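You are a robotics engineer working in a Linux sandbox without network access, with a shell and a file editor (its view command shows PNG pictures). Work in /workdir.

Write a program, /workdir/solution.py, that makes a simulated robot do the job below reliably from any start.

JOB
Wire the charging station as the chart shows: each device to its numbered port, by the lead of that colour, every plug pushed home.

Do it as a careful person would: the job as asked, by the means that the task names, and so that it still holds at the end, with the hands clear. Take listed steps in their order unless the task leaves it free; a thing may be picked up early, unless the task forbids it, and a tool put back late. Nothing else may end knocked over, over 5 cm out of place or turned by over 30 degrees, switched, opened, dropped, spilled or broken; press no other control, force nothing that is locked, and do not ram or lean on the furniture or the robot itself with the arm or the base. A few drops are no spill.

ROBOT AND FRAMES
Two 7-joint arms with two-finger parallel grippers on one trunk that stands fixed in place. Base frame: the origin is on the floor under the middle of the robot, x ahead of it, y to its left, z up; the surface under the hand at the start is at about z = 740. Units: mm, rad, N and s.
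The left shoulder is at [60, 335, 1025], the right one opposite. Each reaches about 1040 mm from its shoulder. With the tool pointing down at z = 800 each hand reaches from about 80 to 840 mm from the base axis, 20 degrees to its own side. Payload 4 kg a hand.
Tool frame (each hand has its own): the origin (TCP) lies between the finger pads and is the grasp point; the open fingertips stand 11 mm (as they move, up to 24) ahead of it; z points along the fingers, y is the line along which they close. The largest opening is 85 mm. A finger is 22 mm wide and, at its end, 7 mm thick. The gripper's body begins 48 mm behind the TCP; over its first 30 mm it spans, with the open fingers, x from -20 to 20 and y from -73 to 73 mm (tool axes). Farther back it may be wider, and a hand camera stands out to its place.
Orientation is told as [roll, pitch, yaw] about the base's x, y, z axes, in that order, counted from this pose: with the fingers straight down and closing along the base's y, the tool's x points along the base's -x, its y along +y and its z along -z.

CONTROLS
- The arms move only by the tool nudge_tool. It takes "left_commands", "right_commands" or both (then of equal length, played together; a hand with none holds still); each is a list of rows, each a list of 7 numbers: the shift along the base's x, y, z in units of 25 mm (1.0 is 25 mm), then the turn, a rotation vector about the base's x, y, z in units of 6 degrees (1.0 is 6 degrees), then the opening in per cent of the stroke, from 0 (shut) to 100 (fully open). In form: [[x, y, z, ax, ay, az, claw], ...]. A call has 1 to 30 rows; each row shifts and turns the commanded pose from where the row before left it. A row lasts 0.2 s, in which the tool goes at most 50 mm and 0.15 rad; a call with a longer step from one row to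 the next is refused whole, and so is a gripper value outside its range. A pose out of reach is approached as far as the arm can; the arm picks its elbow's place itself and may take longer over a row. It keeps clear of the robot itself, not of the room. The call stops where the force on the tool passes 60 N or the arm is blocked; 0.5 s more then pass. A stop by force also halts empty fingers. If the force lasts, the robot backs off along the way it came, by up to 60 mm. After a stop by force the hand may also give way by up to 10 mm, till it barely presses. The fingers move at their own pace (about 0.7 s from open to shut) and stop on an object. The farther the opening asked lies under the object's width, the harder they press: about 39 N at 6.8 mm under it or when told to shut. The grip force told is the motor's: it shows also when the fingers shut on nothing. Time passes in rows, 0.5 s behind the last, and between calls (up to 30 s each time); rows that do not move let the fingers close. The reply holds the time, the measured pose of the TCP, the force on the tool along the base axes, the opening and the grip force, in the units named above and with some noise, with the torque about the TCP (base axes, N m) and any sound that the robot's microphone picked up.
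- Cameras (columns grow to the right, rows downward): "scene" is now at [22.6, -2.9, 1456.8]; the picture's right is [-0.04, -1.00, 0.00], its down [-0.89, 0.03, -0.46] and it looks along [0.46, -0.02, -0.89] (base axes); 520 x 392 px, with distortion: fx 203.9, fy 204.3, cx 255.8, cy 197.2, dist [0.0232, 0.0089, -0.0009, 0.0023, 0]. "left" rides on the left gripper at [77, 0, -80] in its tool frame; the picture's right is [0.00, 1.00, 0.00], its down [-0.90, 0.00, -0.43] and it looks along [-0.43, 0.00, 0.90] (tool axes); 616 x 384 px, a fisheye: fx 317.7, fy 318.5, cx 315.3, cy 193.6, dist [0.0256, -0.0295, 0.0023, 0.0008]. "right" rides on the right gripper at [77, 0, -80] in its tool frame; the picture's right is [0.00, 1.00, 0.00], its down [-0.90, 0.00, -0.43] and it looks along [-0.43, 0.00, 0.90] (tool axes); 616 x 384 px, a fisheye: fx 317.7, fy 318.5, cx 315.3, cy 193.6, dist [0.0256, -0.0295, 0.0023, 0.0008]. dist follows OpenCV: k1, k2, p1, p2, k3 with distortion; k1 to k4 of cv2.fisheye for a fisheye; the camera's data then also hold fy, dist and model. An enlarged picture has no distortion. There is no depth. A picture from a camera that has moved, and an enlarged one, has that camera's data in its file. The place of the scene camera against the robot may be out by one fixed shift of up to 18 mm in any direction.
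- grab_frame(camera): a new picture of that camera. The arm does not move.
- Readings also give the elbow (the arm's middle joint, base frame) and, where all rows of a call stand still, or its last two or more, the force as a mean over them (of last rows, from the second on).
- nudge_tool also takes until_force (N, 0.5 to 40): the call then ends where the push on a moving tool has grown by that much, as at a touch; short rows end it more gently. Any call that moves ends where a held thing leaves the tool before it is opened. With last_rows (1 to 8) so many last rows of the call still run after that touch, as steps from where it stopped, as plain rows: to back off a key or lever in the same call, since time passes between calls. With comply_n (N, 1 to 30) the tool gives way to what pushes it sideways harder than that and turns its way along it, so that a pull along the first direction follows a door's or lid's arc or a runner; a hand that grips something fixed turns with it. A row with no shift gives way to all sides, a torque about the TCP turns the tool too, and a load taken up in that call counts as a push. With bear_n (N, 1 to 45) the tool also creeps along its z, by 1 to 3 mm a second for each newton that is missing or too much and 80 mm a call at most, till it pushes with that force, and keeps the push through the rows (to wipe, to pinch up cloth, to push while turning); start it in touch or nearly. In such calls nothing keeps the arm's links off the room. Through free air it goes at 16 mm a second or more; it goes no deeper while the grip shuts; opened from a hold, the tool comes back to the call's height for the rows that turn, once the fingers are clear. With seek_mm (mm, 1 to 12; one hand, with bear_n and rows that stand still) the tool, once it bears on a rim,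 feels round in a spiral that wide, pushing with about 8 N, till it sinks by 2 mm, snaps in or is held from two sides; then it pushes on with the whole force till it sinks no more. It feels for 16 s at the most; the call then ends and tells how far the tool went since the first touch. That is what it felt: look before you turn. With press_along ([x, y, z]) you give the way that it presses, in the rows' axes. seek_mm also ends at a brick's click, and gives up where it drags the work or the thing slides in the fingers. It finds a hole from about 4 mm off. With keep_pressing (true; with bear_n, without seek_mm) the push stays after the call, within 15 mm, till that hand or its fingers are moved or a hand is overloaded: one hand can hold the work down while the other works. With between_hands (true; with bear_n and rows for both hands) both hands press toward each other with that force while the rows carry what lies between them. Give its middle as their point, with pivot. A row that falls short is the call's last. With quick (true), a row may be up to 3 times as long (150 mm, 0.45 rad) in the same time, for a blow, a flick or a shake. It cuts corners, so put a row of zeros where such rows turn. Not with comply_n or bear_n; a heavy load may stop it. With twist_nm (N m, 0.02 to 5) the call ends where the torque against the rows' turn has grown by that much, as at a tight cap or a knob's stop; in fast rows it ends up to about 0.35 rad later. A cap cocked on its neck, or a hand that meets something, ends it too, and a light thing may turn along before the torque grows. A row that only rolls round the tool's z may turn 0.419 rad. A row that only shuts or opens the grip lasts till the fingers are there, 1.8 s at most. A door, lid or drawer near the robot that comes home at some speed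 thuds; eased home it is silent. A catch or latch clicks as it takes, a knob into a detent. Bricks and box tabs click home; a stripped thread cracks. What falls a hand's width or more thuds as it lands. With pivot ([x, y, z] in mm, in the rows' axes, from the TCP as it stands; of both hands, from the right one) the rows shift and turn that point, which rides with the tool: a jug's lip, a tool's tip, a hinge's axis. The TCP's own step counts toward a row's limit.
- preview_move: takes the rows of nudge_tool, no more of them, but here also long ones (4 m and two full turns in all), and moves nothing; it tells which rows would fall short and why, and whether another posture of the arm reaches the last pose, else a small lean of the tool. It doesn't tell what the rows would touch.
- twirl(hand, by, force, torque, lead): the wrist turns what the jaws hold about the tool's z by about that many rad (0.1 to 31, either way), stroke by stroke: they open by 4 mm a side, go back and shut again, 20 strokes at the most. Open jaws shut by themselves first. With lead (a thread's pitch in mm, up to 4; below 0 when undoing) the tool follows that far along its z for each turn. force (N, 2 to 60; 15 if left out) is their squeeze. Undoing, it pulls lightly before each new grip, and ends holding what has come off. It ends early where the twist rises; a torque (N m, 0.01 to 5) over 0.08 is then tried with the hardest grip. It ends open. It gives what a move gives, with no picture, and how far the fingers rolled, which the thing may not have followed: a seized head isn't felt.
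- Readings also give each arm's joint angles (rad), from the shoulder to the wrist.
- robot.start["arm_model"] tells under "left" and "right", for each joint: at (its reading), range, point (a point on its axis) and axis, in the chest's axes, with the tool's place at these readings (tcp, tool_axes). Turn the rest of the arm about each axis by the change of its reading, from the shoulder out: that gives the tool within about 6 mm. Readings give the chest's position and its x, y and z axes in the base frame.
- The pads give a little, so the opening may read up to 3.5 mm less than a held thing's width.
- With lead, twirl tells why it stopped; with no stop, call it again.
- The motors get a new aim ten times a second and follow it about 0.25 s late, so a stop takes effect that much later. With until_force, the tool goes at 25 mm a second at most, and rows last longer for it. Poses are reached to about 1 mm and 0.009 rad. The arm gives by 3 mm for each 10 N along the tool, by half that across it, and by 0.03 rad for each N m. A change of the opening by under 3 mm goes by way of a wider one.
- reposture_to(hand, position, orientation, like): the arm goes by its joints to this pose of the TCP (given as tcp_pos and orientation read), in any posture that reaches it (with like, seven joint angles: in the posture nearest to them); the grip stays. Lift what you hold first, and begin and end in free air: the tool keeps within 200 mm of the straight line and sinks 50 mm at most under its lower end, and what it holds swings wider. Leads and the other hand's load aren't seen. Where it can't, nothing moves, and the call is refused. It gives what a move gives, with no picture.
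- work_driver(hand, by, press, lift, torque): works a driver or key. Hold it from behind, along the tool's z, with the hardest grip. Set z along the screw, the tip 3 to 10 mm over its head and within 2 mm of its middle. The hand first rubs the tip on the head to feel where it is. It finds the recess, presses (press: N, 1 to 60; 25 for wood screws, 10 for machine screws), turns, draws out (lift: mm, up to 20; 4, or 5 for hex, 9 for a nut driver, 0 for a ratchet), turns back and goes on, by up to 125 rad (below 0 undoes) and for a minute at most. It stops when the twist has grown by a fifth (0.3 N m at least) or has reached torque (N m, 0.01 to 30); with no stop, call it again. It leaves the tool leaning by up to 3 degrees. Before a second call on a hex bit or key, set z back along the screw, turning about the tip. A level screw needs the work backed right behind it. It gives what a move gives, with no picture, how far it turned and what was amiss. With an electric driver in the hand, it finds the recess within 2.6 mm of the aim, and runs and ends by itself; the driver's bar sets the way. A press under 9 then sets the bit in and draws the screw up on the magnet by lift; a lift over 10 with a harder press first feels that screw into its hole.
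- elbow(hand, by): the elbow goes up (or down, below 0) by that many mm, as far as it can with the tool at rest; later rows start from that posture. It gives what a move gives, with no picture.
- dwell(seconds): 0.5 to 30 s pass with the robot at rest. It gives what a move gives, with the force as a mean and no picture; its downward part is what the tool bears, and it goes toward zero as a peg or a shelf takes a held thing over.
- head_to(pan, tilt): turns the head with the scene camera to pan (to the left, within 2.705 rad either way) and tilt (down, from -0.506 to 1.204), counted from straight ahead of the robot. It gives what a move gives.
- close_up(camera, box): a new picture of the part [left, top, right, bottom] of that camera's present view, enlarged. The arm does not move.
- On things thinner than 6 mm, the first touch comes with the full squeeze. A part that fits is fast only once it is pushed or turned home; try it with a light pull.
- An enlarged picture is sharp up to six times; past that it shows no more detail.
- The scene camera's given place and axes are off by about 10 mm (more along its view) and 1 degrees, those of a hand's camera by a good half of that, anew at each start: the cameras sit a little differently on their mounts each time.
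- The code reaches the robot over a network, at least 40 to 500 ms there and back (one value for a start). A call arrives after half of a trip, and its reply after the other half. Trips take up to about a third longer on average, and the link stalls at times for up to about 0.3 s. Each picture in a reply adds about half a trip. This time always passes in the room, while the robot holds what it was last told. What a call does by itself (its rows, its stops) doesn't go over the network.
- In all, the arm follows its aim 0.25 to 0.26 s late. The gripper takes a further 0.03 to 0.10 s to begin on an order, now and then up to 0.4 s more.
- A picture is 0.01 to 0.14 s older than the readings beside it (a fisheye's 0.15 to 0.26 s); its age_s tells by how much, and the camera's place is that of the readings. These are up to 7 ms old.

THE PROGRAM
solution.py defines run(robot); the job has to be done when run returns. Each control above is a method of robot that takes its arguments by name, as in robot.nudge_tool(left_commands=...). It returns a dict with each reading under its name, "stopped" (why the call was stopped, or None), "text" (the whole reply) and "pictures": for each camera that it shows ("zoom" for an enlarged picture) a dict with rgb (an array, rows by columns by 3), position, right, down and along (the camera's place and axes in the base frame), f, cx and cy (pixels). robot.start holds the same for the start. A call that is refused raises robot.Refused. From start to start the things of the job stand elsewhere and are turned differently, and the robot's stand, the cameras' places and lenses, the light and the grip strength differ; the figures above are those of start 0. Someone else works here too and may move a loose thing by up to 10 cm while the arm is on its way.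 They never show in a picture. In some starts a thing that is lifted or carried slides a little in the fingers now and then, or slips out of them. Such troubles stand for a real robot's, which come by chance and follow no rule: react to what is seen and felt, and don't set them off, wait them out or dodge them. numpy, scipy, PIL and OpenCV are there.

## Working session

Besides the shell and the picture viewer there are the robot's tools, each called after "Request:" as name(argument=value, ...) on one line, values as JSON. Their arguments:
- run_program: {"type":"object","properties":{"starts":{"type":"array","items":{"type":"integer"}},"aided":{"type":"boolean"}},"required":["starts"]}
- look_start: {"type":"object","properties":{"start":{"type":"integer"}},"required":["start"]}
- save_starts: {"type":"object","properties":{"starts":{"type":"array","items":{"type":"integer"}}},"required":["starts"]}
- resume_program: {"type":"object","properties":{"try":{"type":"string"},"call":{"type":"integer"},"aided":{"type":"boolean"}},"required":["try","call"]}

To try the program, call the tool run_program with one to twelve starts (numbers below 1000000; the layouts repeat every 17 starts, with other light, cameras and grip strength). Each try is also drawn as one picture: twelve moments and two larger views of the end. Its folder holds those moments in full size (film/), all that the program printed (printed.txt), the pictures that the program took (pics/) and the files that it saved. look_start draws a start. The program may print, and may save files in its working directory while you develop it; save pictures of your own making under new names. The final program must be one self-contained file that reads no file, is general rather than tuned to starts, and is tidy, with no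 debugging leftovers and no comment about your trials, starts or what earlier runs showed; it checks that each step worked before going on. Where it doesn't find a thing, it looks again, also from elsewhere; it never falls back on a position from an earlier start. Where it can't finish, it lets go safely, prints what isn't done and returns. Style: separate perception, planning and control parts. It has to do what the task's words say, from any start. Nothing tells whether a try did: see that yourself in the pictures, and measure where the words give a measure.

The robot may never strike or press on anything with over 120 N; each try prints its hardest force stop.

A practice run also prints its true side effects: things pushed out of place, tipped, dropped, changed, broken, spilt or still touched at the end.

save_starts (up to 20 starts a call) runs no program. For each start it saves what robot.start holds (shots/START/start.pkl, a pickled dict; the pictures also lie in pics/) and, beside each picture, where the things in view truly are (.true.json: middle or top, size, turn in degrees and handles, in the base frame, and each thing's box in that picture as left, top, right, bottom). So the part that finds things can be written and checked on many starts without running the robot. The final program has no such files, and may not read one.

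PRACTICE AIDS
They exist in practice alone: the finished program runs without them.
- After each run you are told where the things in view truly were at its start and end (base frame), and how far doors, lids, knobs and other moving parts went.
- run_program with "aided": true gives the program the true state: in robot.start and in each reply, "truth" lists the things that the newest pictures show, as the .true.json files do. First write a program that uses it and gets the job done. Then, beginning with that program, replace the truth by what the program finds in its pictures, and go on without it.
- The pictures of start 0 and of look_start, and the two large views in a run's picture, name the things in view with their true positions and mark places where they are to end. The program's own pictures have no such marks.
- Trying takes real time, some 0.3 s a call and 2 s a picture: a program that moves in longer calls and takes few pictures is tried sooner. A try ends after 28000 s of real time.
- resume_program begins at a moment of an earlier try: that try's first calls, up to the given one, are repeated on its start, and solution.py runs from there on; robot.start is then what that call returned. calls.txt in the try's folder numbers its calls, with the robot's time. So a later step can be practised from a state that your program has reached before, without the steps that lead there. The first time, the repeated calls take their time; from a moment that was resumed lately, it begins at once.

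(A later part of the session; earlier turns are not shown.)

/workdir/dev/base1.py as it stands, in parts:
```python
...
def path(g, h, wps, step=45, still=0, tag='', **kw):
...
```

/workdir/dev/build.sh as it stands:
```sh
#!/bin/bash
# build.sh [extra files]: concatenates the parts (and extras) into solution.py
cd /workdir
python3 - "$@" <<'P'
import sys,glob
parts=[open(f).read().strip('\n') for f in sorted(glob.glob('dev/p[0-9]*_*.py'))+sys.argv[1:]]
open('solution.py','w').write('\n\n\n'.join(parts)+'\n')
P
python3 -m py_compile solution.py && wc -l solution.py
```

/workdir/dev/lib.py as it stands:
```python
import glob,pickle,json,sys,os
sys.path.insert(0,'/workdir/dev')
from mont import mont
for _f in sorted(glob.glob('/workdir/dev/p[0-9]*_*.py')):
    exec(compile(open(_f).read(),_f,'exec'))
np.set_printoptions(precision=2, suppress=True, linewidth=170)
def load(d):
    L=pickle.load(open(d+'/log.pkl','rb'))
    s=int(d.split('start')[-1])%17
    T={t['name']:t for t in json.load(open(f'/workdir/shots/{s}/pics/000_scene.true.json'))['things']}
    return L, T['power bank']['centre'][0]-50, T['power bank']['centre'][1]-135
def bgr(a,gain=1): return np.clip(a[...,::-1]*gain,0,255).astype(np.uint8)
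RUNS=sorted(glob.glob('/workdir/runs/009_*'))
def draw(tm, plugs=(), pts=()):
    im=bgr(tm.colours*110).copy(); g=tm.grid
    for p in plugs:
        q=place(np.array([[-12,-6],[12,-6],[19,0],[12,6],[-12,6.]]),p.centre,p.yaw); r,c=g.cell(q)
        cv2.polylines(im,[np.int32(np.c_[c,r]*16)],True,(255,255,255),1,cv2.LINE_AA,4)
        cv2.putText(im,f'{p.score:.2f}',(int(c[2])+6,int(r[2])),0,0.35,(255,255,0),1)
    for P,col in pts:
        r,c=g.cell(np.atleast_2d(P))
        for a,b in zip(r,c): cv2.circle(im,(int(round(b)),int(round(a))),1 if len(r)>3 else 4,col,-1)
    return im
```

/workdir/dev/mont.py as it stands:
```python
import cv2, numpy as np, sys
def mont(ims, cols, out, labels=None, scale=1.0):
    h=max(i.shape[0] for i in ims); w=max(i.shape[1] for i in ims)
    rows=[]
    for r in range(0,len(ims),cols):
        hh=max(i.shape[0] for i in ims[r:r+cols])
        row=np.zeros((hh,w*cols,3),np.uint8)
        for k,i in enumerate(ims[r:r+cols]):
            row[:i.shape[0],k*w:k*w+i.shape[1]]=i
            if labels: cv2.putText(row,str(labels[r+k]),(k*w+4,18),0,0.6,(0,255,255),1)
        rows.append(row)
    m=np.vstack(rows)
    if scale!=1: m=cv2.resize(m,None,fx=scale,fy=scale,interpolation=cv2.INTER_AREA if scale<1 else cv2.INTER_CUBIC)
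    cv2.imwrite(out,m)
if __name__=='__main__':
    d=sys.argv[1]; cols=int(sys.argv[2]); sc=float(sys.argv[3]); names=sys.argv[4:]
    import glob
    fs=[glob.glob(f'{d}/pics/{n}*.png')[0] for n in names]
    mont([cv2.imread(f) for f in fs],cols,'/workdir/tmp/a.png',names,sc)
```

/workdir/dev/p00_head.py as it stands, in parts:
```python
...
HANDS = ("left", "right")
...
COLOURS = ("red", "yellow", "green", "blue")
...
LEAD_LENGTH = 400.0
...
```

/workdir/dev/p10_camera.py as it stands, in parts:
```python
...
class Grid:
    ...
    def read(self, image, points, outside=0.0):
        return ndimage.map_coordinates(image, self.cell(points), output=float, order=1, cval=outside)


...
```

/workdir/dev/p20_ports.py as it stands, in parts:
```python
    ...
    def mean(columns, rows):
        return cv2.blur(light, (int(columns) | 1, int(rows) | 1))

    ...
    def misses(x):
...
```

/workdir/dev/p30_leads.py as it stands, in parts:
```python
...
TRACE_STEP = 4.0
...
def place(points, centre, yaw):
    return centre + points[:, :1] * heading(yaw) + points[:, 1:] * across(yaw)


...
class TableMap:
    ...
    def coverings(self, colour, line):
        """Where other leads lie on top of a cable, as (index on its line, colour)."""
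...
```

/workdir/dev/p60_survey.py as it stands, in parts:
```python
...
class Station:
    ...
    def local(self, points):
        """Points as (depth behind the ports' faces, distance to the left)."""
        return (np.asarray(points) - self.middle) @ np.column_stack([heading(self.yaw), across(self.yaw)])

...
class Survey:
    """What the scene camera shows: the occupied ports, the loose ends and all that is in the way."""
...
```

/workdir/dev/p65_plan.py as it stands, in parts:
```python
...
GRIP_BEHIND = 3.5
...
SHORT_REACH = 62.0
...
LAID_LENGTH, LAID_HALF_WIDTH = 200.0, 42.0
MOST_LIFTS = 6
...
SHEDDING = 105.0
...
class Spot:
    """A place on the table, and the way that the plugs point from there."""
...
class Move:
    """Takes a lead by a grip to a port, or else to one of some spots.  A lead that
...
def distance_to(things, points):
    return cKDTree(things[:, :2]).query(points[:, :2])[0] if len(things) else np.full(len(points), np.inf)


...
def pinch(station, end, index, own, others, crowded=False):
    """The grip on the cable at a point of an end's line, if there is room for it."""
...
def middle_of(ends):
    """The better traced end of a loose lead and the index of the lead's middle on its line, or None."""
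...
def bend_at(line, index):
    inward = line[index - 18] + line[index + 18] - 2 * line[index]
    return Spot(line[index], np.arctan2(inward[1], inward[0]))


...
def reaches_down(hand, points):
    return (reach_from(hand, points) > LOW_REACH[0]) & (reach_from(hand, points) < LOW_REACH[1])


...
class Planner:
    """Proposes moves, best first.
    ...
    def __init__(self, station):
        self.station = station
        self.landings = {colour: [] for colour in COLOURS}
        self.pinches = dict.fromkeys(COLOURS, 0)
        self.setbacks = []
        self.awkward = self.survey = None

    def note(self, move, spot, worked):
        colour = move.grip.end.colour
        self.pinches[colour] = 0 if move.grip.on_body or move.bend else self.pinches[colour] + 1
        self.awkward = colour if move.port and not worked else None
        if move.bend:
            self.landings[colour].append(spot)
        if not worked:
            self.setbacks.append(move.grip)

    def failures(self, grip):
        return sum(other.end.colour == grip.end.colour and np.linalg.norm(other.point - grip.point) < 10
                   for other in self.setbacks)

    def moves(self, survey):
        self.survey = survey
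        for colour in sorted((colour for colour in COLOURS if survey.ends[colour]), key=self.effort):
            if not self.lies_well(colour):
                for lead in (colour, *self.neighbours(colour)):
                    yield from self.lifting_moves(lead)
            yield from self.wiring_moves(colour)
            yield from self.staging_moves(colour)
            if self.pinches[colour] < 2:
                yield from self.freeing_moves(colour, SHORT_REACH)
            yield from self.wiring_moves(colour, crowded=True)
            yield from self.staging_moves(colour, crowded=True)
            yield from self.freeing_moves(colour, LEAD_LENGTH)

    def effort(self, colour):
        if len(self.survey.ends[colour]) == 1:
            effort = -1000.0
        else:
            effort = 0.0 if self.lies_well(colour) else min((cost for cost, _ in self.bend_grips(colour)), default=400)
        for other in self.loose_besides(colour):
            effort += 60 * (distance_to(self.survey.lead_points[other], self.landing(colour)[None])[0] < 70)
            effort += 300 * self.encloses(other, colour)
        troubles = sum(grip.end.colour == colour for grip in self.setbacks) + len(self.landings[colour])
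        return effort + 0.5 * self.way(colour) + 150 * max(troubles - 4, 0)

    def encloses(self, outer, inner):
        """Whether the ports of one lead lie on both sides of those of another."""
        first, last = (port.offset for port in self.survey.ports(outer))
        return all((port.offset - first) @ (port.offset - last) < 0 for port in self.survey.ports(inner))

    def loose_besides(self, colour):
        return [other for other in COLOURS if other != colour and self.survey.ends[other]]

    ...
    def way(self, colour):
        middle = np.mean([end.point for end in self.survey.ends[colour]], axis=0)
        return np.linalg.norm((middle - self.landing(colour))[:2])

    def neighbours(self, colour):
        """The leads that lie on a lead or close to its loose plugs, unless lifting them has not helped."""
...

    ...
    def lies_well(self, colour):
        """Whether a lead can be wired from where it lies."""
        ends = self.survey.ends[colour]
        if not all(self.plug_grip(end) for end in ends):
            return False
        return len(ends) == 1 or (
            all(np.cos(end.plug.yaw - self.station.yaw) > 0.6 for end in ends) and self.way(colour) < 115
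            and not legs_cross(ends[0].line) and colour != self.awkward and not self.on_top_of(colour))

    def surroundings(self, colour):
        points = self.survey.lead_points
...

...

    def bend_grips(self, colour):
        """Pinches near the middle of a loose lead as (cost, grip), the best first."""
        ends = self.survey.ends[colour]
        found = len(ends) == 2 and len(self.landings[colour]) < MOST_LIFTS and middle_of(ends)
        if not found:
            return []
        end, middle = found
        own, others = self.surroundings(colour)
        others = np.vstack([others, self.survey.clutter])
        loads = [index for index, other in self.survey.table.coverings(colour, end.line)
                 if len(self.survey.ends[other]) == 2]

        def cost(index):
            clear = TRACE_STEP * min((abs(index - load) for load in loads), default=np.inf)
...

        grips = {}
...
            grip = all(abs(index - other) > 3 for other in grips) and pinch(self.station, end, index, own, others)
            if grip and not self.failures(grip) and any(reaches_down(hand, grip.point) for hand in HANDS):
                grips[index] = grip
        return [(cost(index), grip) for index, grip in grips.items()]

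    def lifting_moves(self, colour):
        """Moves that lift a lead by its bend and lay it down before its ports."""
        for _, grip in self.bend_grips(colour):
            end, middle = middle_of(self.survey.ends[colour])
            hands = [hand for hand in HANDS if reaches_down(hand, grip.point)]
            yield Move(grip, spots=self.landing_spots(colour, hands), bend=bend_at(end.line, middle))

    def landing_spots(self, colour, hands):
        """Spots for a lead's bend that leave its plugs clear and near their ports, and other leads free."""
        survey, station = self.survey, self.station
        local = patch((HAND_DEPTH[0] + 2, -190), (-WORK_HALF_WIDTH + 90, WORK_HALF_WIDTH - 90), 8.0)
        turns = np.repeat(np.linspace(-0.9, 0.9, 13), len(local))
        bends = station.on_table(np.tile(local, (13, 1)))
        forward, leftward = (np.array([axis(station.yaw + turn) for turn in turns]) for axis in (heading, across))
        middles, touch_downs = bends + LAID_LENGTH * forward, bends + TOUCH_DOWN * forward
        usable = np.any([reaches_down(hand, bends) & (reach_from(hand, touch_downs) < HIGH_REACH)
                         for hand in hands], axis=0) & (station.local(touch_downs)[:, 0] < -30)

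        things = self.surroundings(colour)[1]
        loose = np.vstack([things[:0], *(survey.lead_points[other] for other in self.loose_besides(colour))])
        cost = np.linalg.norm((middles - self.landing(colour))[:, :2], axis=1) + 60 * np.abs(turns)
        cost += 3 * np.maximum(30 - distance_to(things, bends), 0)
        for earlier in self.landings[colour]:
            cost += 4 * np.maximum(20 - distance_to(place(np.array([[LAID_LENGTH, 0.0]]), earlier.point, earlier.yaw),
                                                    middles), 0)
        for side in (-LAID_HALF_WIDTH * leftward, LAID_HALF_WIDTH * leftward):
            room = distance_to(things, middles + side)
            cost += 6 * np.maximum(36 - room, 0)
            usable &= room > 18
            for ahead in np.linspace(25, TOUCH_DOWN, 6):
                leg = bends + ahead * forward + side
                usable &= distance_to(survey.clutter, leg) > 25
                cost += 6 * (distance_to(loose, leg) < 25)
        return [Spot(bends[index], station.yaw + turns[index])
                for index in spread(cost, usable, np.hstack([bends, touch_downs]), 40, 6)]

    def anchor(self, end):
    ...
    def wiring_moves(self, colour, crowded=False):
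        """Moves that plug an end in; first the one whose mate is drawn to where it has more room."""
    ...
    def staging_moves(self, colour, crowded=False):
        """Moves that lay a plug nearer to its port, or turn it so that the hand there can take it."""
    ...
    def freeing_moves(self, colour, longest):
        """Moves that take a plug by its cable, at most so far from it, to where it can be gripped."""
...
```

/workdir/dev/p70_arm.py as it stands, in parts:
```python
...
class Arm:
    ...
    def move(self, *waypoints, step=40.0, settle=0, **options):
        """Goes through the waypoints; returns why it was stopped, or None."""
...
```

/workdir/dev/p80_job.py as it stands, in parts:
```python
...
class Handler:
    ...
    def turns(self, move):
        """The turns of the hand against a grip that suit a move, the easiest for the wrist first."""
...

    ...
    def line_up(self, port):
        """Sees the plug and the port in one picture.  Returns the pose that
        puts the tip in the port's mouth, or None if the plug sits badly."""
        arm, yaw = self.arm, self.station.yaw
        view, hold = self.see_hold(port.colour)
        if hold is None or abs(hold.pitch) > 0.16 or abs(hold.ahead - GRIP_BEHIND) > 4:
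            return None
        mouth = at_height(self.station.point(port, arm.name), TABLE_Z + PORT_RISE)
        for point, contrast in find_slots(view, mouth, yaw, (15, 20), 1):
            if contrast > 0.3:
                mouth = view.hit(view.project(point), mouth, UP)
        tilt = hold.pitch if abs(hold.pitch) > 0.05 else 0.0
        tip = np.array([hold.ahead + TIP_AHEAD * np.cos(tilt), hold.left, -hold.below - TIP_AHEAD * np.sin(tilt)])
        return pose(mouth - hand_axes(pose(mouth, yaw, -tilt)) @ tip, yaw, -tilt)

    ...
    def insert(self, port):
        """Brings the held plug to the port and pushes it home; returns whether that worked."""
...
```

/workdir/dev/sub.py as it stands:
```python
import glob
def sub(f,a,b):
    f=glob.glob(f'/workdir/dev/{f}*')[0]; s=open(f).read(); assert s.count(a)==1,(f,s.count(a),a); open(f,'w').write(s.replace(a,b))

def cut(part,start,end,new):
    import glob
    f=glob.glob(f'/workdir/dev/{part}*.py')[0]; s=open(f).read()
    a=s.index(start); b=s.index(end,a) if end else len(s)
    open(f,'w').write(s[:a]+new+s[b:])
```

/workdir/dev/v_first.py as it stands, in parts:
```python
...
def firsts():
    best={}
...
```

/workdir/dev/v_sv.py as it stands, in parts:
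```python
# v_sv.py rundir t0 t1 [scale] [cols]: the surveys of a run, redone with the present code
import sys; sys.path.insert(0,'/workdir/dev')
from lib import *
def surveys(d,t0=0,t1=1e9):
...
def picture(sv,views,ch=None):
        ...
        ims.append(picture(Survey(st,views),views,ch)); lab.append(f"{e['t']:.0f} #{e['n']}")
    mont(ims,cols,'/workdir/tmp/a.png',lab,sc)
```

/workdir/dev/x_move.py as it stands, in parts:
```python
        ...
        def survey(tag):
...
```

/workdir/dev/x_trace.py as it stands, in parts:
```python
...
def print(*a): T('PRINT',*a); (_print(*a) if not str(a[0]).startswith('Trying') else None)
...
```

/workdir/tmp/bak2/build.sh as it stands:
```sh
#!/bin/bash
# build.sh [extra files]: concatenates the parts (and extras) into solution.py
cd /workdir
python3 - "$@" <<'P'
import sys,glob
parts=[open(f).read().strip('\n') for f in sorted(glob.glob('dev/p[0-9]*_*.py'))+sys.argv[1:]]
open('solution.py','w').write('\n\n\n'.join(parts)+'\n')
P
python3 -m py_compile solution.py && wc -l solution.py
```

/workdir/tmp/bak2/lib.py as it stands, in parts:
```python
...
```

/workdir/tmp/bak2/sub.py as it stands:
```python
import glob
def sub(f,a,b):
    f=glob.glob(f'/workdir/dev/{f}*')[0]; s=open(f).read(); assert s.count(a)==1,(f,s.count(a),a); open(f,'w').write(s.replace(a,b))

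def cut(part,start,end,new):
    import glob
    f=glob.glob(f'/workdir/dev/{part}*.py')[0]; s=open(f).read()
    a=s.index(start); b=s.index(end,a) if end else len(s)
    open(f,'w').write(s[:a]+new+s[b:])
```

```bash
cd /workdir; cat > dev/v_pick.py <<'E'
# v_pick.py scale cols run:t0:t1 ... : surveys of several runs
import sys; sys.path.insert(0,'/workdir/dev')
from lib import *
from v_sv import surveys,picture
ims=[];lab=[]
for a in sys.argv[3:]:
    d,t0,t1=a.split(':'); d=glob.glob(f'/workdir/runs/{d.replace("/","_start")}')[0]
    for e,st,views,ch in surveys(d,float(t0),float(t1)):
        ims.append(picture(Survey(st,views),views,ch)[20:380,60:840]); lab.append(f"{d.split('start')[-1]} {e['t']:.0f}")
mont(ims,int(sys.argv[2]),'/workdir/tmp/a.png',lab,float(sys.argv[1]))
E
python dev/v_pick.py 0.64 3 024/34:380:490 024/56:310:480 024/47:120:400 024/44:550:590
```

```text
(no output)
```

View /workdir/tmp/a.png

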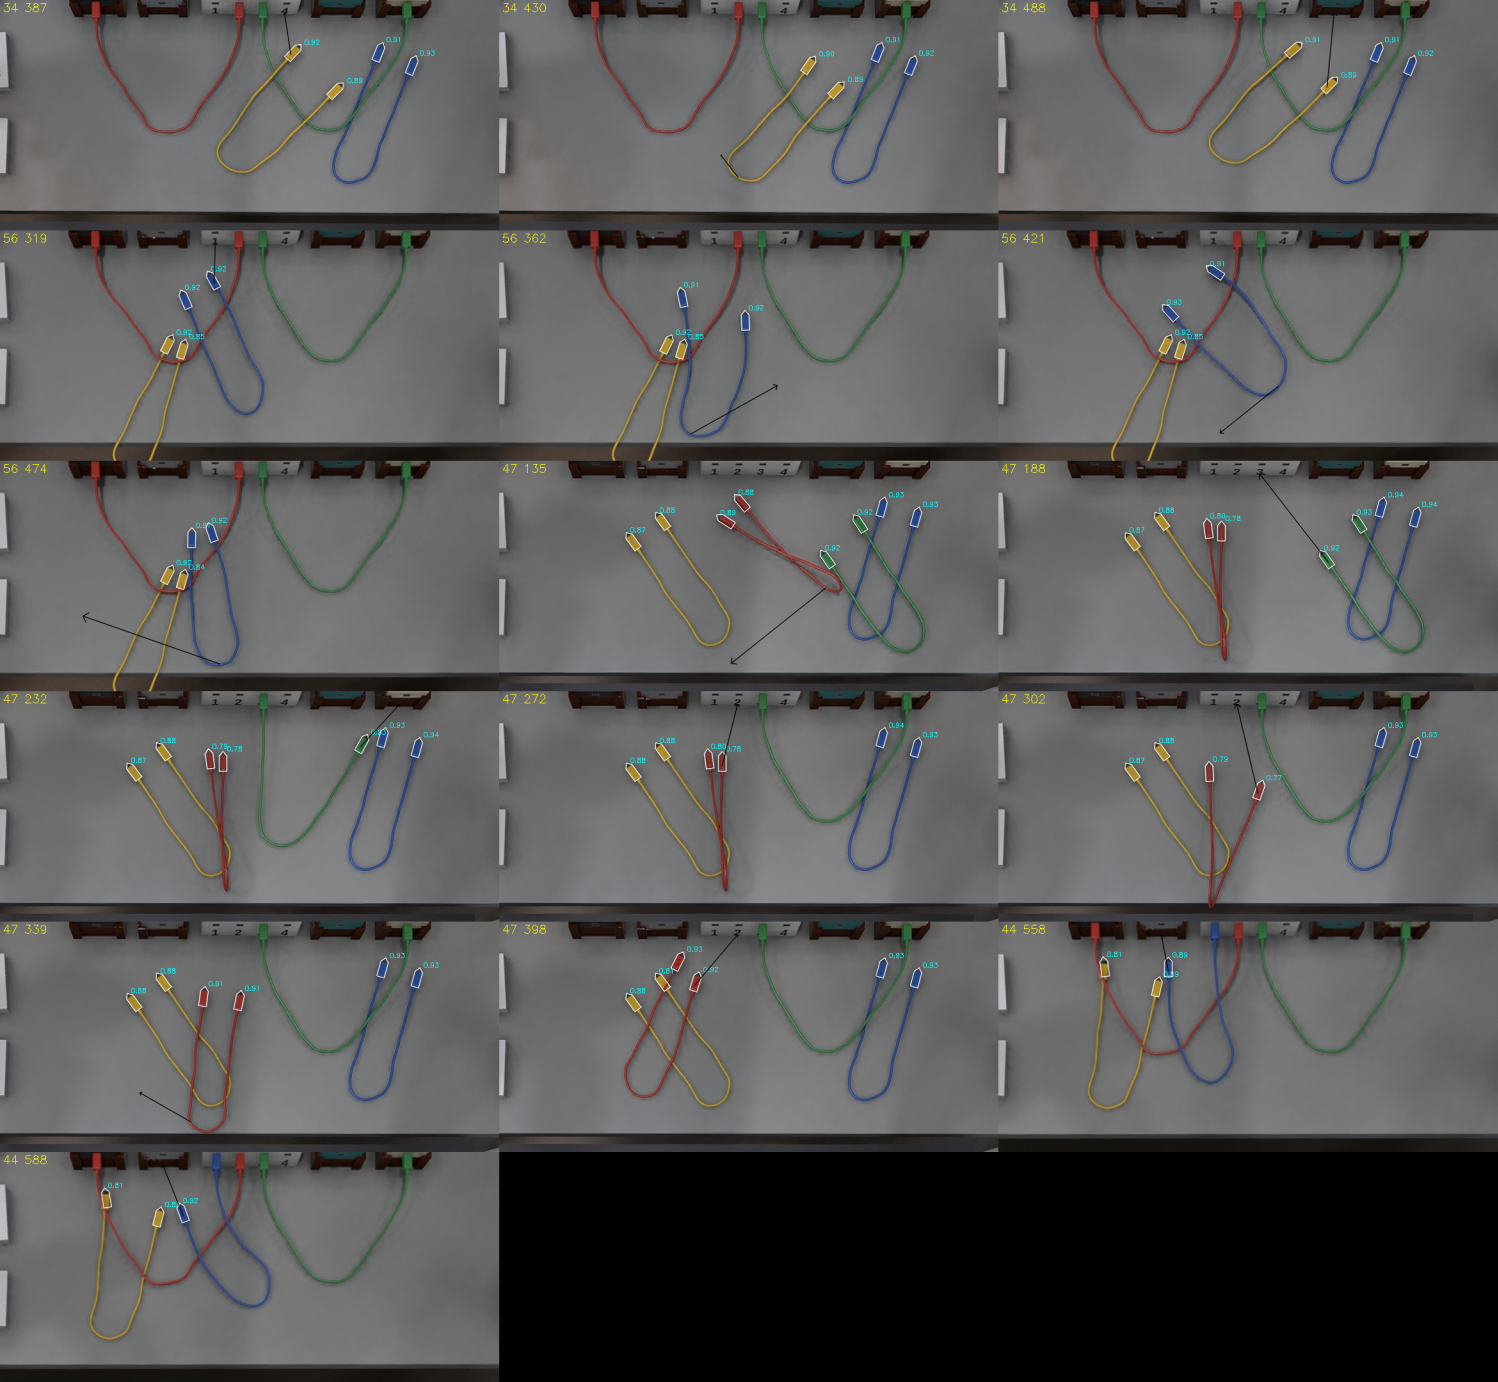

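```bash
cd /workdir; cat > dev/s_hold.py <<'E'
import re,glob,sys,numpy as np
np.set_printoptions(precision=2,suppress=True,linewidth=160)
R=[]
for d in sorted(sum((glob.glob(f'runs/{a}_start*') for a in sys.argv[1:]),[])):
    L=open(d+'/log.txt').read().splitlines()
    for i,l in enumerate(L):
        if 'check_grip' in l:
            mv=[];hold=None
            for m in L[i+1:i+30]:
                if 'take_survey' in m or 'check_grip' in m: break
                if 'measure_hold' in m and 'None' not in m: hold=[float(x) for x in re.findall(r'-?\d+\.?\d*',m.split('measure_hold')[1])]; break
                g=re.search(r'#\d+ [lr] \[(.*?)\] \[(.*?)\]',m)
                if g: mv.append((np.array(eval(g[1])),np.array(eval(g[2])),'FORCE' in m))
            k=next((j for j,m in enumerate(mv) if m[2]),None)
            if hold and k is not None:
                yaw=mv[k+1][1][2]; F=np.array([[np.cos(yaw),np.sin(yaw)],[-np.sin(yaw),np.cos(yaw)]])
                R.append([int(d.split('start')[1]),float(l.split()[0]),*(F@(mv[0][0]-mv[k+1][0])[:2]),*(F@(mv[k][0]-mv[k+1][0])[:2]),*hold])
R=np.array(R); print(len(R),'cols: start t pre(al,as) touch(al,as) ahead left below pitch'); print(R.mean(0)); print(R.std(0)); print(np.corrcoef(R[:,2:].T)[[4,7]])
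print(R[(abs(R[:,6]-3.5)>2)|(abs(R[:,9])>0.1)])
E
python dev/s_hold.py 022 024
```

```text
183 cols: start t pre(al,as) touch(al,as) ahead left below pitch
[ 44.58 411.87  -0.33   0.13   0.02   0.14   4.26  -0.25  21.08   0.01]
[  7.24 217.63   1.43   1.53   1.34   1.36   0.96   0.83   0.35   0.05]
[[ 0.16  0.16  0.23  0.15  1.   -0.06 -0.1   0.05]
 [ 0.06 -0.03  0.07  0.03  0.05 -0.11  0.04  1.  ]]
[[ 37.   403.4   -2.45   0.7   -2.14   2.08   1.34   0.32  21.6    0.02]
 [ 38.   203.6   -1.79   2.8   -0.48   1.1    7.46   1.31  20.5   -0.43]
 [ 40.   177.4   -3.9    0.49  -1.24  -0.81   6.73  -1.47  21.3    0.01]
 [ 44.   642.9    0.13  -0.29   0.4   -0.72   5.14  -1.72  21.     0.14]
 [ 46.   280.1   -0.     1.14   0.38   0.52   5.76  -0.31  21.1   -0.  ]
 [ 47.   393.4    0.52  -0.48   0.06   0.44   5.53  -1.31  21.     0.01]
 [ 47.   729.    -0.35   1.79   0.89   0.32   5.83  -0.73  20.7    0.02]
 [ 47.   819.9   -1.15   3.58  -0.7    2.17   5.91  -1.44  20.6    0.15]
 [ 48.   598.2    0.89   0.46   0.61   1.26   3.     1.14  21.1    0.16]
 [ 34.   392.8    1.97   2.01   2.28   2.27   7.54   1.12  21.4    0.15]
 [ 34.   652.7   -0.87   2.26  -2.     1.52   5.64   1.22  21.9    0.03]
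 [ 34.   698.7    0.58   1.16   0.44   1.12   5.58  -0.87  20.8    0.  ]
 [ 39.   133.8   -1.69  -0.93  -1.27  -0.89   0.9    1.62  21.     0.01]
 [ 46.   156.3   -1.46  -0.68  -0.35   0.37   6.04   0.26  21.    -0.04]
 [ 46.   637.3    0.3    0.75   0.58   1.81   6.15  -0.88  21.6    0.09]
 [ 47.   445.5    1.16   0.47   2.8    2.49   6.47  -0.35  20.3    0.11]
 [ 48.   604.8    0.96  -0.93   0.91   0.43   5.7    0.84  21.6    0.04]
 [ 55.   561.2   -2.44   0.75  -0.6    1.07   3.5   -0.5   21.4    0.11]
 [ 56.   326.     0.64  -0.98   1.56   0.47   5.44   0.39  20.9    0.17]
 [ 56.   602.7   -1.05   0.25  -2.22  -0.62   5.35  -0.35  21.1    0.12]
 [ 63.   577.1   -0.71   0.43  -0.92   0.07   5.92  -1.41  21.3    0.07]]
```

```bash
cd /workdir; python dev/v_pick.py 0.64 3 024/46:240:500 024/44:205:380 024/55:210:370 024/55:500:560 024/39:470:530
```

```text
(no output)
```

View /workdir/tmp/a.png

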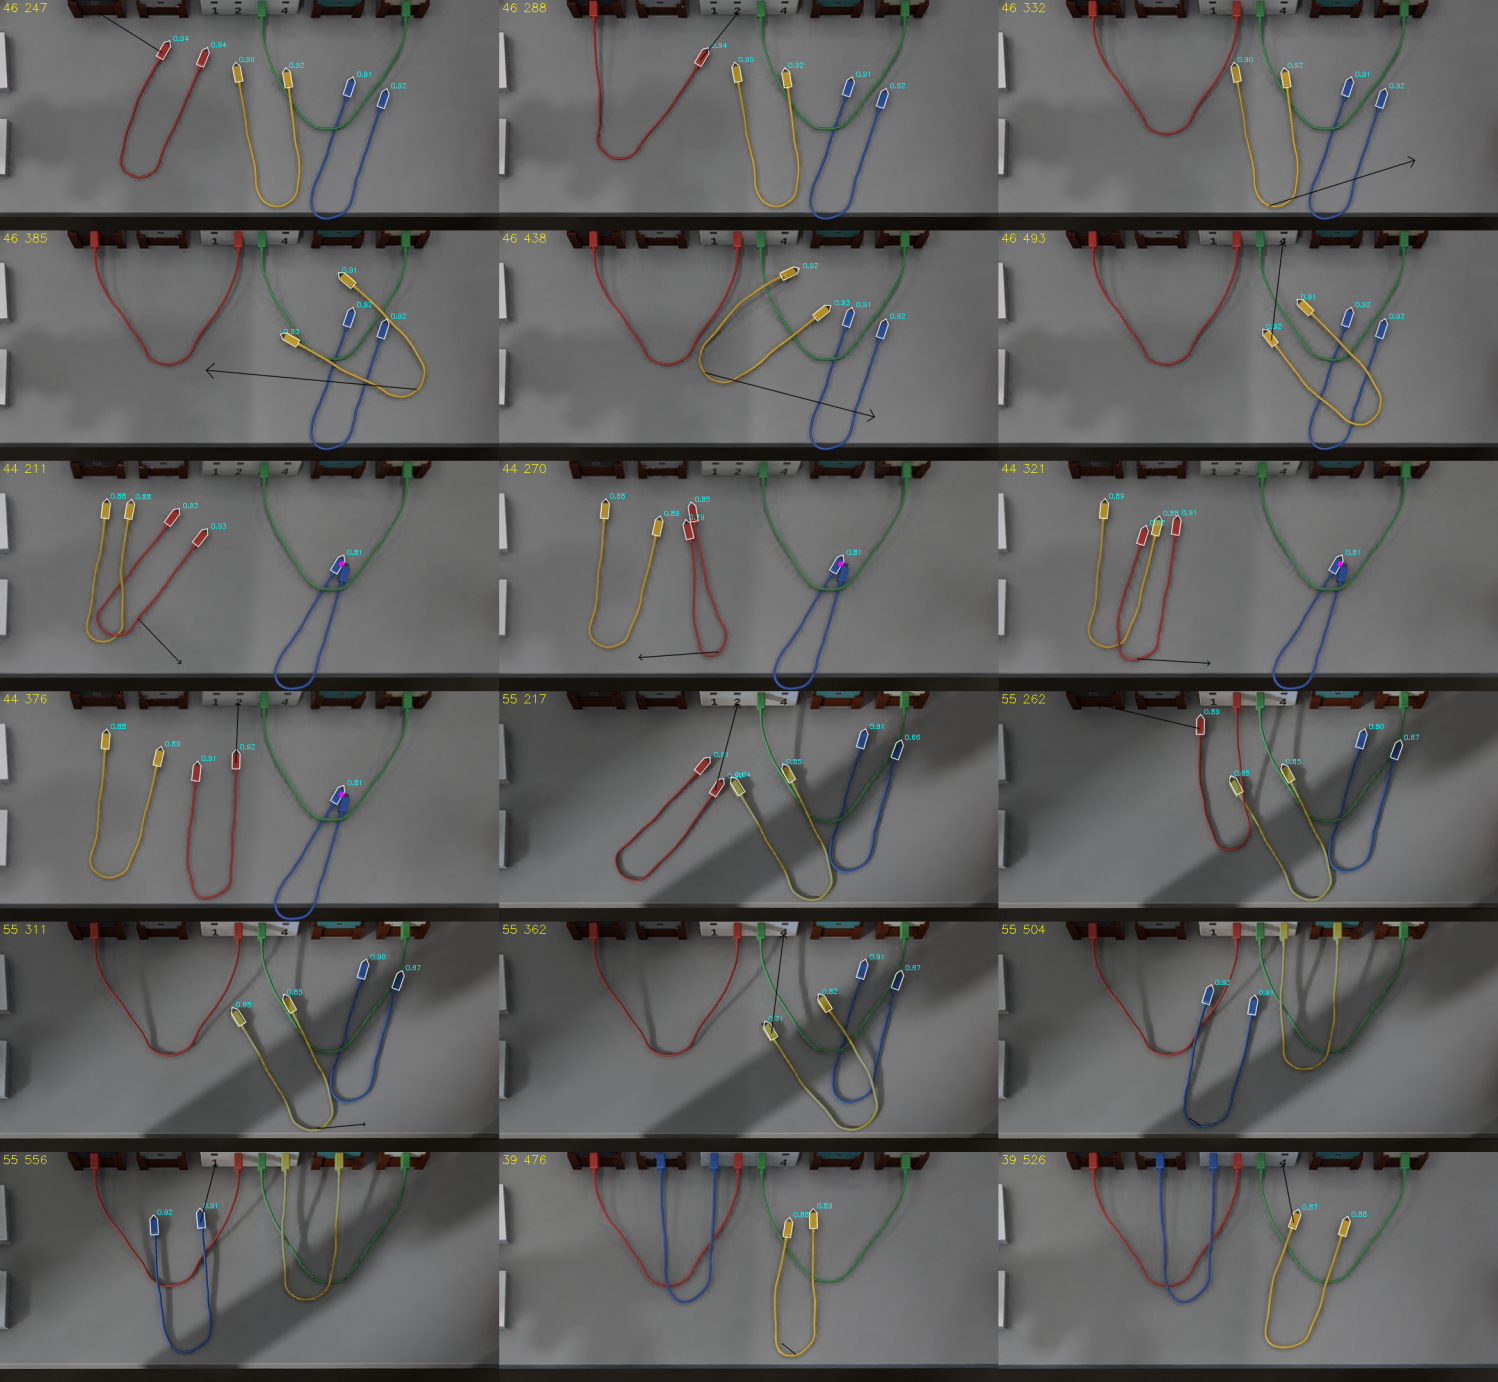

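```bash
cd /workdir; python - <<'E'
import sys; sys.path.insert(0,'dev')
from sub import *
sub('p65','''        self.setbacks = []
        self.awkward = self.survey = None
''','''        self.misses = dict.fromkeys(COLOURS, 0)
        self.setbacks = []
        self.survey = None
''')
sub('p65','''        self.awkward = colour if move.port and not worked else None
''','''        self.misses[colour] = 0 if worked else self.misses[colour] + 1
''')
sub('p65','colour != self.awkward','self.misses[colour] < 2')
cut('p65','    def moves(self, survey):','    def encloses','''    def moves(self, survey):
        self.survey = survey
        loose = [colour for colour in COLOURS if survey.ends[colour]]
        lifts = {colour: self.lifting_moves(colour) for colour in loose}
        for colour in sorted(loose, key=lambda colour: self.effort(colour, lifts[colour])):
            if not self.lies_well(colour):
                for lead in (colour, *self.neighbours(colour)):
                    yield from (move for _, move in lifts[lead])
            yield from self.wiring_moves(colour)
            yield from self.staging_moves(colour)
            if self.pinches[colour] < 2:
                yield from self.freeing_moves(colour, SHORT_REACH)
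            yield from self.wiring_moves(colour, crowded=True)
            yield from self.staging_moves(colour, crowded=True)
            yield from self.freeing_moves(colour, LEAD_LENGTH)

    def effort(self, colour, lifts):
        """The rank of a lead among those that are still to be wired, given the ways to lift it."""
        if len(self.survey.ends[colour]) == 1:
            effort = -1000.0
        elif self.lies_well(colour):
            effort = 0.2 * self.way(colour)
        else:
            effort = min((cost for cost, _ in lifts), default=500.0)
        troubles = sum(grip.end.colour == colour for grip in self.setbacks) + len(self.landings[colour])
        return (effort + 300 * sum(self.encloses(other, colour) for other in self.loose_besides(colour))
                + 150 * max(troubles - 4, 0))

''')
cut('p65','    def bend_grips','    def landing_spots','''    def lifting_moves(self, colour):
        """Moves that lift a lead by its bend and lay it down before its ports, as (cost, move), the best first."""
        ends = self.survey.ends[colour]
        found = len(ends) == 2 and len(self.landings[colour]) < MOST_LIFTS and middle_of(ends)
        if not found:
            return []
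        end, middle = found
        bend, landings, moves = bend_at(end.line, middle), {}, []
        for cost, grip in self.bend_grips(end, middle):
            hands = tuple(hand for hand in HANDS if reaches_down(hand, grip.point))
            if hands and hands not in landings:
                landings[hands] = self.landing_spots(colour, hands)
            if landings.get(hands):
                costs, spots = zip(*landings[hands])
                moves.append((cost + costs[0], Move(grip, spots=list(spots), bend=bend)))
        return sorted(moves, key=lambda entry: entry[0])

    def bend_grips(self, end, middle):
        """Pinches near the middle of a lead and away from the loose leads that lie on it, as (cost, grip)."""
        own, others = self.surroundings(end.colour)
        others = np.vstack([others, self.survey.clutter])
        loads = [index for index, other in self.survey.table.coverings(end.colour, end.line)
                 if len(self.survey.ends[other]) == 2]

        def cost(index):
            clear = TRACE_STEP * min((abs(index - load) for load in loads), default=np.inf)
            return 0.4 * (index - middle) ** 2 + 10 * max(SHEDDING - clear, 0)

        grips = {}
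        for index in sorted(range(middle - 16, middle + 17), key=cost):
            grip = all(abs(index - other) > 3 for other in grips) and pinch(self.station, end, index, own, others)
            if grip and not self.failures(grip):
                grips[index] = grip
        return [(cost(index), grip) for index, grip in grips.items()]

''')
sub('p65','''"""Spots for a lead's bend that leave its plugs clear and near their ports, and other leads free."""''','''"""Spots for a bend that leave its plugs clear and near their ports and other leads free, as (cost, spot)."""''')
sub('p65','''        cost += 3 * np.maximum(30 - distance_to(things, bends), 0)
        for earlier in self.landings[colour]:
            cost += 4 * np.maximum(20 - distance_to(place(np.array([[LAID_LENGTH, 0.0]]), earlier.point, earlier.yaw),
                                                    middles), 0)
''','''        cost += 300 * np.maximum(np.abs(turns) - 0.5, 0) + 3 * np.maximum(30 - distance_to(things, bends), 0)
        for earlier in self.landings[colour]:
            cost += 2 * np.maximum(16 - np.linalg.norm(bends - earlier.point, axis=1), 0)
''')
sub('p65','''        return [Spot(bends[index], station.yaw + turns[index])
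''','''        return [(cost[index], Spot(bends[index], station.yaw + turns[index]))
''')
sub('p80','if hold is None or abs(hold.pitch) > 0.16 or abs(hold.ahead - GRIP_BEHIND) > 4:','if hold is None or not -0.16 < hold.pitch < 0.2 or not -4 < hold.ahead - GRIP_BEHIND < 5.5:')
E
cat > dev/t_first.py <<'E'
import sys,time; sys.path.insert(0,'/workdir/dev')
from lib import *
from v_first import firsts
from v_sv import surveys
def show(k,st,views):
    sv=Survey(st,views); P=Planner(st); t=time.time(); m=next(P.moves(sv),None); t=time.time()-t
    if m is None: print(k,'none'); return
    out=[]
    for c in COLOURS:
        if not sv.ends[c]: continue
        L=P.lifting_moves(c); mv=L[0][1] if L else None
        out.append(f"{c[0]} {'OK' if P.lies_well(c) else '--'} {P.effort(c,L):.0f} "+(f"off {np.linalg.norm(mv.grip.point-mv.bend.point):.0f} {st.local(mv.spots[0].point).round()} {mv.spots[0].yaw:.2f}" if mv else 'nogrip'))
    print(k,f'{t:.2f}',m.grip.end.colour,'lift' if m.bend else m.port and m.port.name,' | '.join(out))
if len(sys.argv)>1:
    for a in sys.argv[1:]:
        d,t0,t1=a.split(':'); d=glob.glob(f'/workdir/runs/{d.replace("/","_start")}')[0]
        for e,st,views,ch in surveys(d,float(t0),float(t1)): show(f"{a} {e['t']:.0f}",st,views)
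else:
    for k,d,(e,st,views,ch) in firsts(): show(k,st,views)
E
dev/build.sh dev/x_trace.py; python dev/t_first.py; python dev/t_first.py 024/46:190:340 024/56:160:165 024/34:330:335 024/44:210:215 024/55:160:165
```

```text
1933 solution.py
0 3.88 red lift r -- 134 off 0 [-296.  164.] 0.30 | y -- 498 off 0 [-296.   76.] 0.00 | g -- 651 off 16 [-288. -196.] 0.45 | b -- 456 off 0 [-296.   76.] 0.00
1 3.12 green the charger's port 3 r -- 853 off 49 [-296.   68.] 0.00 | y -- 355 off 0 [-296. -156.] 0.15 | g OK 13 off 0 [-296. -124.] 0.00 | b -- 449 off 0 [-296.  108.] 0.15
2 2.18 red the charger's port 2 r OK 4 off 0 [-296.  108.] 0.00 | y -- 412 off 0 [-280. -220.] 0.30 | g OK 22 off 0 [-296.  -92.] -0.15 | b -- 456 off 0 [-296.   20.] 0.30
3 4.06 red the charger's port 2 r OK 12 off 0 [-296.   60.] 0.15 | y -- 469 off 0 [-288. -172.] 0.45 | g OK 20 off 16 [-288.  -52.] -0.15 | b -- 545 off 16 [-288.  164.] -0.60
4 2.81 green the charger's port 3 r -- 428 off 20 [-288.   12.] 0.45 | y -- 503 off 27 [-296. -124.] 0.15 | g OK 14 off 0 [-296.  -44.] -0.15 | b -- 512 off 0 [-296.  180.] 0.45
5 3.70 red the charger's port 2 r OK 11 off 0 [-296.   92.] 0.15 | y -- 461 off 0 [-296. -100.] 0.15 | g -- 416 off 57 [-296. -108.] -0.00 | b -- 446 off 28 [-272.  268.] -0.45
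6 3.86 green device 4 from the left r OK 11 off 0 [-296.   68.] -0.00 | y -- 412 off 0 [-288. -156.] 0.30 | g OK 11 off 0 [-296. -116.] -0.00 | b -- 489 off 0 [-288.  -28.] 0.30
7 2.40 green the charger's port 3 r OK 15 off 0 [-296.  108.] -0.00 | y -- 469 off 0 [-272. -124.] -0.45 | g OK 9 off 0 [-296.  -92.] -0.00 | b -- 422 off 0 [-296.  108.] -0.00
8 2.27 red the charger's port 2 r OK 10 off 0 [-296.   92.] -0.00 | y -- 450 off 0 [-296.  -36.] -0.15 | g OK 13 off 0 [-296.  -92.] -0.00 | b -- 459 off 0 [-296.   44.] -0.00
9 2.87 green lift r -- 697 off 23 [-296.  124.] 0.00 | y -- 484 off 0 [-247.   44.] -0.60 | g -- 198 off 12 [-288.  -28.] -0.15 | b -- 474 off 27 [-296.  164.] -0.15
10 2.82 green lift r -- 148 off 53 [-296.   36.] 0.45 | y -- 926 off 23 [-296. -180.] 0.45 | g -- 84 off 0 [-288.  -76.] -0.30 | b -- 513 off 0 [-296.  -28.] -0.00
11 3.11 green the charger's port 3 r OK 20 off 0 [-288.  140.] -0.15 | y -- 535 off 0 [-296.  140.] 0.00 | g OK 13 off 0 [-296. -116.] 0.15 | b -- 444 off 0 [-280.  212.] -0.45
12 2.32 green lift r -- 348 off 57 [-296.  116.] 0.00 | y -- 435 off 33 [-280. -204.] 0.30 | g -- 75 off 0 [-288.  -12.] -0.30 | b -- 503 off 0 [-296. -108.] 0.00
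13 2.97 blue lift r -- 843 off 43 [-296.   28.] 0.00 | y -- 533 off 0 [-247.   52.] -0.60 | g -- 496 off 27 [-288. -204.] 0.45 | b -- 482 off 0 [-288.  236.] 0.15
14 2.39 red the charger's port 2 r OK 14 off 0 [-296.   52.] -0.00 | y -- 470 off 0 [-296.  -92.] 0.15 | g -- 155 off 33 [-280. -108.] 0.30 | b -- 496 off 16 [-296.   20.] -0.00
15 3.09 red the charger's port 2 r OK 10 off 0 [-296.  100.] 0.00 | y -- 436 off 0 [-272. -228.] 0.60 | g OK 22 off 0 [-296.  -92.] 0.00 | b -- 527 off 0 [-296. -132.] 0.00
16 2.97 red the charger's port 2 r OK 17 off 0 [-296.   84.] 0.15 | y -- 458 off 0 [-280. -292.] 0.30 | g -- 576 off 56 [-296. -100.] -0.15 | b -- 399 off 0 [-296.  212.] -0.45
024/46:190:340 194 1.86 yellow lift r -- 345 off 57 [-296.   76.] 0.15 | y -- 114 off 33 [-296.  -44.] -0.00 | b -- 436 off 0 [-296.   36.] 0.15
024/46:190:340 247 1.76 red device 1 from the left r OK 10 off 0 [-296.  124.] -0.00 | y -- 83 off 0 [-296.  -44.] -0.00 | b -- 441 off 0 [-296.  228.] -0.30
024/46:190:340 288 1.17 red the charger's port 2 r OK -1000 nogrip | y -- 83 off 0 [-296.  -44.] -0.00 | b -- 344 off 0 [-296.  156.] -0.30
024/46:190:340 332 1.20 blue lift y -- 84 off 0 [-296.  -44.] -0.00 | b -- 51 off 0 [-280.   60.] 0.30
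024/56:160:165 163 3.16 blue lift y -- 425 off 0 [-296.  -20.] -0.30 | g -- 414 off 57 [-296.  -92.] -0.15 | b -- 99 off 28 [-272.   20.] 0.45
024/34:330:335 331 2.01 yellow lift y -- 73 off 0 [-296.  -44.] 0.00 | b -- 153 off 0 [-296.  -76.] 0.15
024/44:210:215 211 2.29 red lift r -- 126 off 56 [-296.  108.] -0.00 | y -- 613 off 33 [-296. -148.] 0.45 | b -- 436 off 0 [-296.   44.] 0.15
024/55:160:165 161 1.90 yellow lift r -- 416 off 20 [-288.   12.] 0.45 | y -- 102 off 27 [-296. -108.] 0.30 | b -- 468 off 0 [-296. -108.] 0.30
```

Request:
save_starts(starts=[100,101,102,103,104,105,106,107,108,109,110,111,112,113,114,115,116,117,118,119])

```text
shots/100: start.pkl, pics/000_scene.true.json, pics/000_right.true.json, pics/000_left.true.json
shots/101: start.pkl, pics/000_scene.true.json, pics/000_right.true.json, pics/000_left.true.json
shots/102: start.pkl, pics/000_scene.true.json, pics/000_right.true.json, pics/000_left.true.json
shots/103: start.pkl, pics/000_scene.true.json, pics/000_right.true.json, pics/000_left.true.json
shots/104: start.pkl, pics/000_scene.true.json, pics/000_right.true.json, pics/000_left.true.json
shots/105: start.pkl, pics/000_scene.true.json, pics/000_right.true.json, pics/000_left.true.json
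shots/106: start.pkl, pics/000_scene.true.json, pics/000_right.true.json, pics/000_left.true.json
shots/107: start.pkl, pics/000_scene.true.json, pics/000_right.true.json, pics/000_left.true.json
shots/108: start.pkl, pics/000_scene.true.json, pics/000_right.true.json, pics/000_left.true.json
shots/109: start.pkl, pics/000_scene.true.json, pics/000_right.true.json, pics/000_left.true.json
shots/110: start.pkl, pics/000_scene.true.json, pics/000_right.true.json, pics/000_left.true.json
shots/111: start.pkl, pics/000_scene.true.json, pics/000_right.true.json, pics/000_left.true.json
shots/112: start.pkl, pics/000_scene.true.json, pics/000_right.true.json, pics/000_left.true.json
shots/113: start.pkl, pics/000_scene.true.json, pics/000_right.true.json, pics/000_left.true.json
shots/114: start.pkl, pics/000_scene.true.json, pics/000_right.true.json, pics/000_left.true.json
shots/115: start.pkl, pics/000_scene.true.json, pics/000_right.true.json, pics/000_left.true.json
shots/116: start.pkl, pics/000_scene.true.json, pics/000_right.true.json, pics/000_left.true.json
shots/117: start.pkl, pics/000_scene.true.json, pics/000_right.true.json, pics/000_left.true.json
shots/118: start.pkl, pics/000_scene.true.json, pics/000_right.true.json, pics/000_left.true.json
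shots/119: start.pkl, pics/000_scene.true.json, pics/000_right.true.json, pics/000_left.true.json
```

```bash
cd /workdir; python - <<'E'
import sys; sys.path.insert(0,'dev')
from sub import *
sub('p65','effort + 300 * sum(self.encloses','effort + 450 * sum(self.encloses')
E
dev/build.sh dev/x_trace.py
```

```text
1933 solution.py
```

Request:
save_starts(starts=[120,121,122,123,124,125,126,127,128,129,130,131,132,133,134,135,136,137,138,139])

```text
shots/120: start.pkl, pics/000_scene.true.json, pics/000_right.true.json, pics/000_left.true.json
shots/121: start.pkl, pics/000_scene.true.json, pics/000_right.true.json, pics/000_left.true.json
shots/122: start.pkl, pics/000_scene.true.json, pics/000_right.true.json, pics/000_left.true.json
shots/123: start.pkl, pics/000_scene.true.json, pics/000_right.true.json, pics/000_left.true.json
shots/124: start.pkl, pics/000_scene.true.json, pics/000_right.true.json, pics/000_left.true.json
shots/125: start.pkl, pics/000_scene.true.json, pics/000_right.true.json, pics/000_left.true.json
shots/126: start.pkl, pics/000_scene.true.json, pics/000_right.true.json, pics/000_left.true.json
shots/127: start.pkl, pics/000_scene.true.json, pics/000_right.true.json, pics/000_left.true.json
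shots/128: start.pkl, pics/000_scene.true.json, pics/000_right.true.json, pics/000_left.true.json
shots/129: start.pkl, pics/000_scene.true.json, pics/000_right.true.json, pics/000_left.true.json
shots/130: start.pkl, pics/000_scene.true.json, pics/000_right.true.json, pics/000_left.true.json
shots/131: start.pkl, pics/000_scene.true.json, pics/000_right.true.json, pics/000_left.true.json
shots/132: start.pkl, pics/000_scene.true.json, pics/000_right.true.json, pics/000_left.true.json
shots/133: start.pkl, pics/000_scene.true.json, pics/000_right.true.json, pics/000_left.true.json
shots/134: start.pkl, pics/000_scene.true.json, pics/000_right.true.json, pics/000_left.true.json
shots/135: start.pkl, pics/000_scene.true.json, pics/000_right.true.json, pics/000_left.true.json
shots/136: start.pkl, pics/000_scene.true.json, pics/000_right.true.json, pics/000_left.true.json
shots/137: start.pkl, pics/000_scene.true.json, pics/000_right.true.json, pics/000_left.true.json
shots/138: start.pkl, pics/000_scene.true.json, pics/000_right.true.json, pics/000_left.true.json
shots/139: start.pkl, pics/000_scene.true.json, pics/000_right.true.json, pics/000_left.true.json
```

Request:
save_starts(starts=[140,141,142,143,144,145,146,147,148,149,150,151,152,153,154,155,156,157,158,159])

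```text
shots/140: start.pkl, pics/000_scene.true.json, pics/000_right.true.json, pics/000_left.true.json
shots/141: start.pkl, pics/000_scene.true.json, pics/000_right.true.json, pics/000_left.true.json
shots/142: start.pkl, pics/000_scene.true.json, pics/000_right.true.json, pics/000_left.true.json
shots/143: start.pkl, pics/000_scene.true.json, pics/000_right.true.json, pics/000_left.true.json
shots/144: start.pkl, pics/000_scene.true.json, pics/000_right.true.json, pics/000_left.true.json
shots/145: start.pkl, pics/000_scene.true.json, pics/000_right.true.json, pics/000_left.true.json
shots/146: start.pkl, pics/000_scene.true.json, pics/000_right.true.json, pics/000_left.true.json
shots/147: start.pkl, pics/000_scene.true.json, pics/000_right.true.json, pics/000_left.true.json
shots/148: start.pkl, pics/000_scene.true.json, pics/000_right.true.json, pics/000_left.true.json
shots/149: start.pkl, pics/000_scene.true.json, pics/000_right.true.json, pics/000_left.true.json
shots/150: start.pkl, pics/000_scene.true.json, pics/000_right.true.json, pics/000_left.true.json
shots/151: start.pkl, pics/000_scene.true.json, pics/000_right.true.json, pics/000_left.true.json
shots/152: start.pkl, pics/000_scene.true.json, pics/000_right.true.json, pics/000_left.true.json
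shots/153: start.pkl, pics/000_scene.true.json, pics/000_right.true.json, pics/000_left.true.json
shots/154: start.pkl, pics/000_scene.true.json, pics/000_right.true.json, pics/000_left.true.json
shots/155: start.pkl, pics/000_scene.true.json, pics/000_right.true.json, pics/000_left.true.json
shots/156: start.pkl, pics/000_scene.true.json, pics/000_right.true.json, pics/000_left.true.json
shots/157: start.pkl, pics/000_scene.true.json, pics/000_right.true.json, pics/000_left.true.json
shots/158: start.pkl, pics/000_scene.true.json, pics/000_right.true.json, pics/000_left.true.json
shots/159: start.pkl, pics/000_scene.true.json, pics/000_right.true.json, pics/000_left.true.json
```

Request:
save_starts(starts=[160,161,162,163,164,165,166,167,168,169,170,171,172,173,174,175,176,177,178,179])

```text
shots/160: start.pkl, pics/000_scene.true.json, pics/000_right.true.json, pics/000_left.true.json
shots/161: start.pkl, pics/000_scene.true.json, pics/000_right.true.json, pics/000_left.true.json
shots/162: start.pkl, pics/000_scene.true.json, pics/000_right.true.json, pics/000_left.true.json
shots/163: start.pkl, pics/000_scene.true.json, pics/000_right.true.json, pics/000_left.true.json
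shots/164: start.pkl, pics/000_scene.true.json, pics/000_right.true.json, pics/000_left.true.json
shots/165: start.pkl, pics/000_scene.true.json, pics/000_right.true.json, pics/000_left.true.json
shots/166: start.pkl, pics/000_scene.true.json, pics/000_right.true.json, pics/000_left.true.json
shots/167: start.pkl, pics/000_scene.true.json, pics/000_right.true.json, pics/000_left.true.json
shots/168: start.pkl, pics/000_scene.true.json, pics/000_right.true.json, pics/000_left.true.json
shots/169: start.pkl, pics/000_scene.true.json, pics/000_right.true.json, pics/000_left.true.json
shots/170: start.pkl, pics/000_scene.true.json, pics/000_right.true.json, pics/000_left.true.json
shots/171: start.pkl, pics/000_scene.true.json, pics/000_right.true.json, pics/000_left.true.json
shots/172: start.pkl, pics/000_scene.true.json, pics/000_right.true.json, pics/000_left.true.json
shots/173: start.pkl, pics/000_scene.true.json, pics/000_right.true.json, pics/000_left.true.json
shots/174: start.pkl, pics/000_scene.true.json, pics/000_right.true.json, pics/000_left.true.json
shots/175: start.pkl, pics/000_scene.true.json, pics/000_right.true.json, pics/000_left.true.json
shots/176: start.pkl, pics/000_scene.true.json, pics/000_right.true.json, pics/000_left.true.json
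shots/177: start.pkl, pics/000_scene.true.json, pics/000_right.true.json, pics/000_left.true.json
shots/178: start.pkl, pics/000_scene.true.json, pics/000_right.true.json, pics/000_left.true.json
shots/179: start.pkl, pics/000_scene.true.json, pics/000_right.true.json, pics/000_left.true.json
```

```bash
cd /workdir; python - <<'E'
import sys; sys.path.insert(0,'dev')
from mont import *
ks=range(100,180)
mont([cv2.imread(f'shots/{k}/pics/000_scene.png')[90:300,100:420] for k in ks],10,'tmp/a.png',list(ks),0.6)
E
```

```text
(no output)
```

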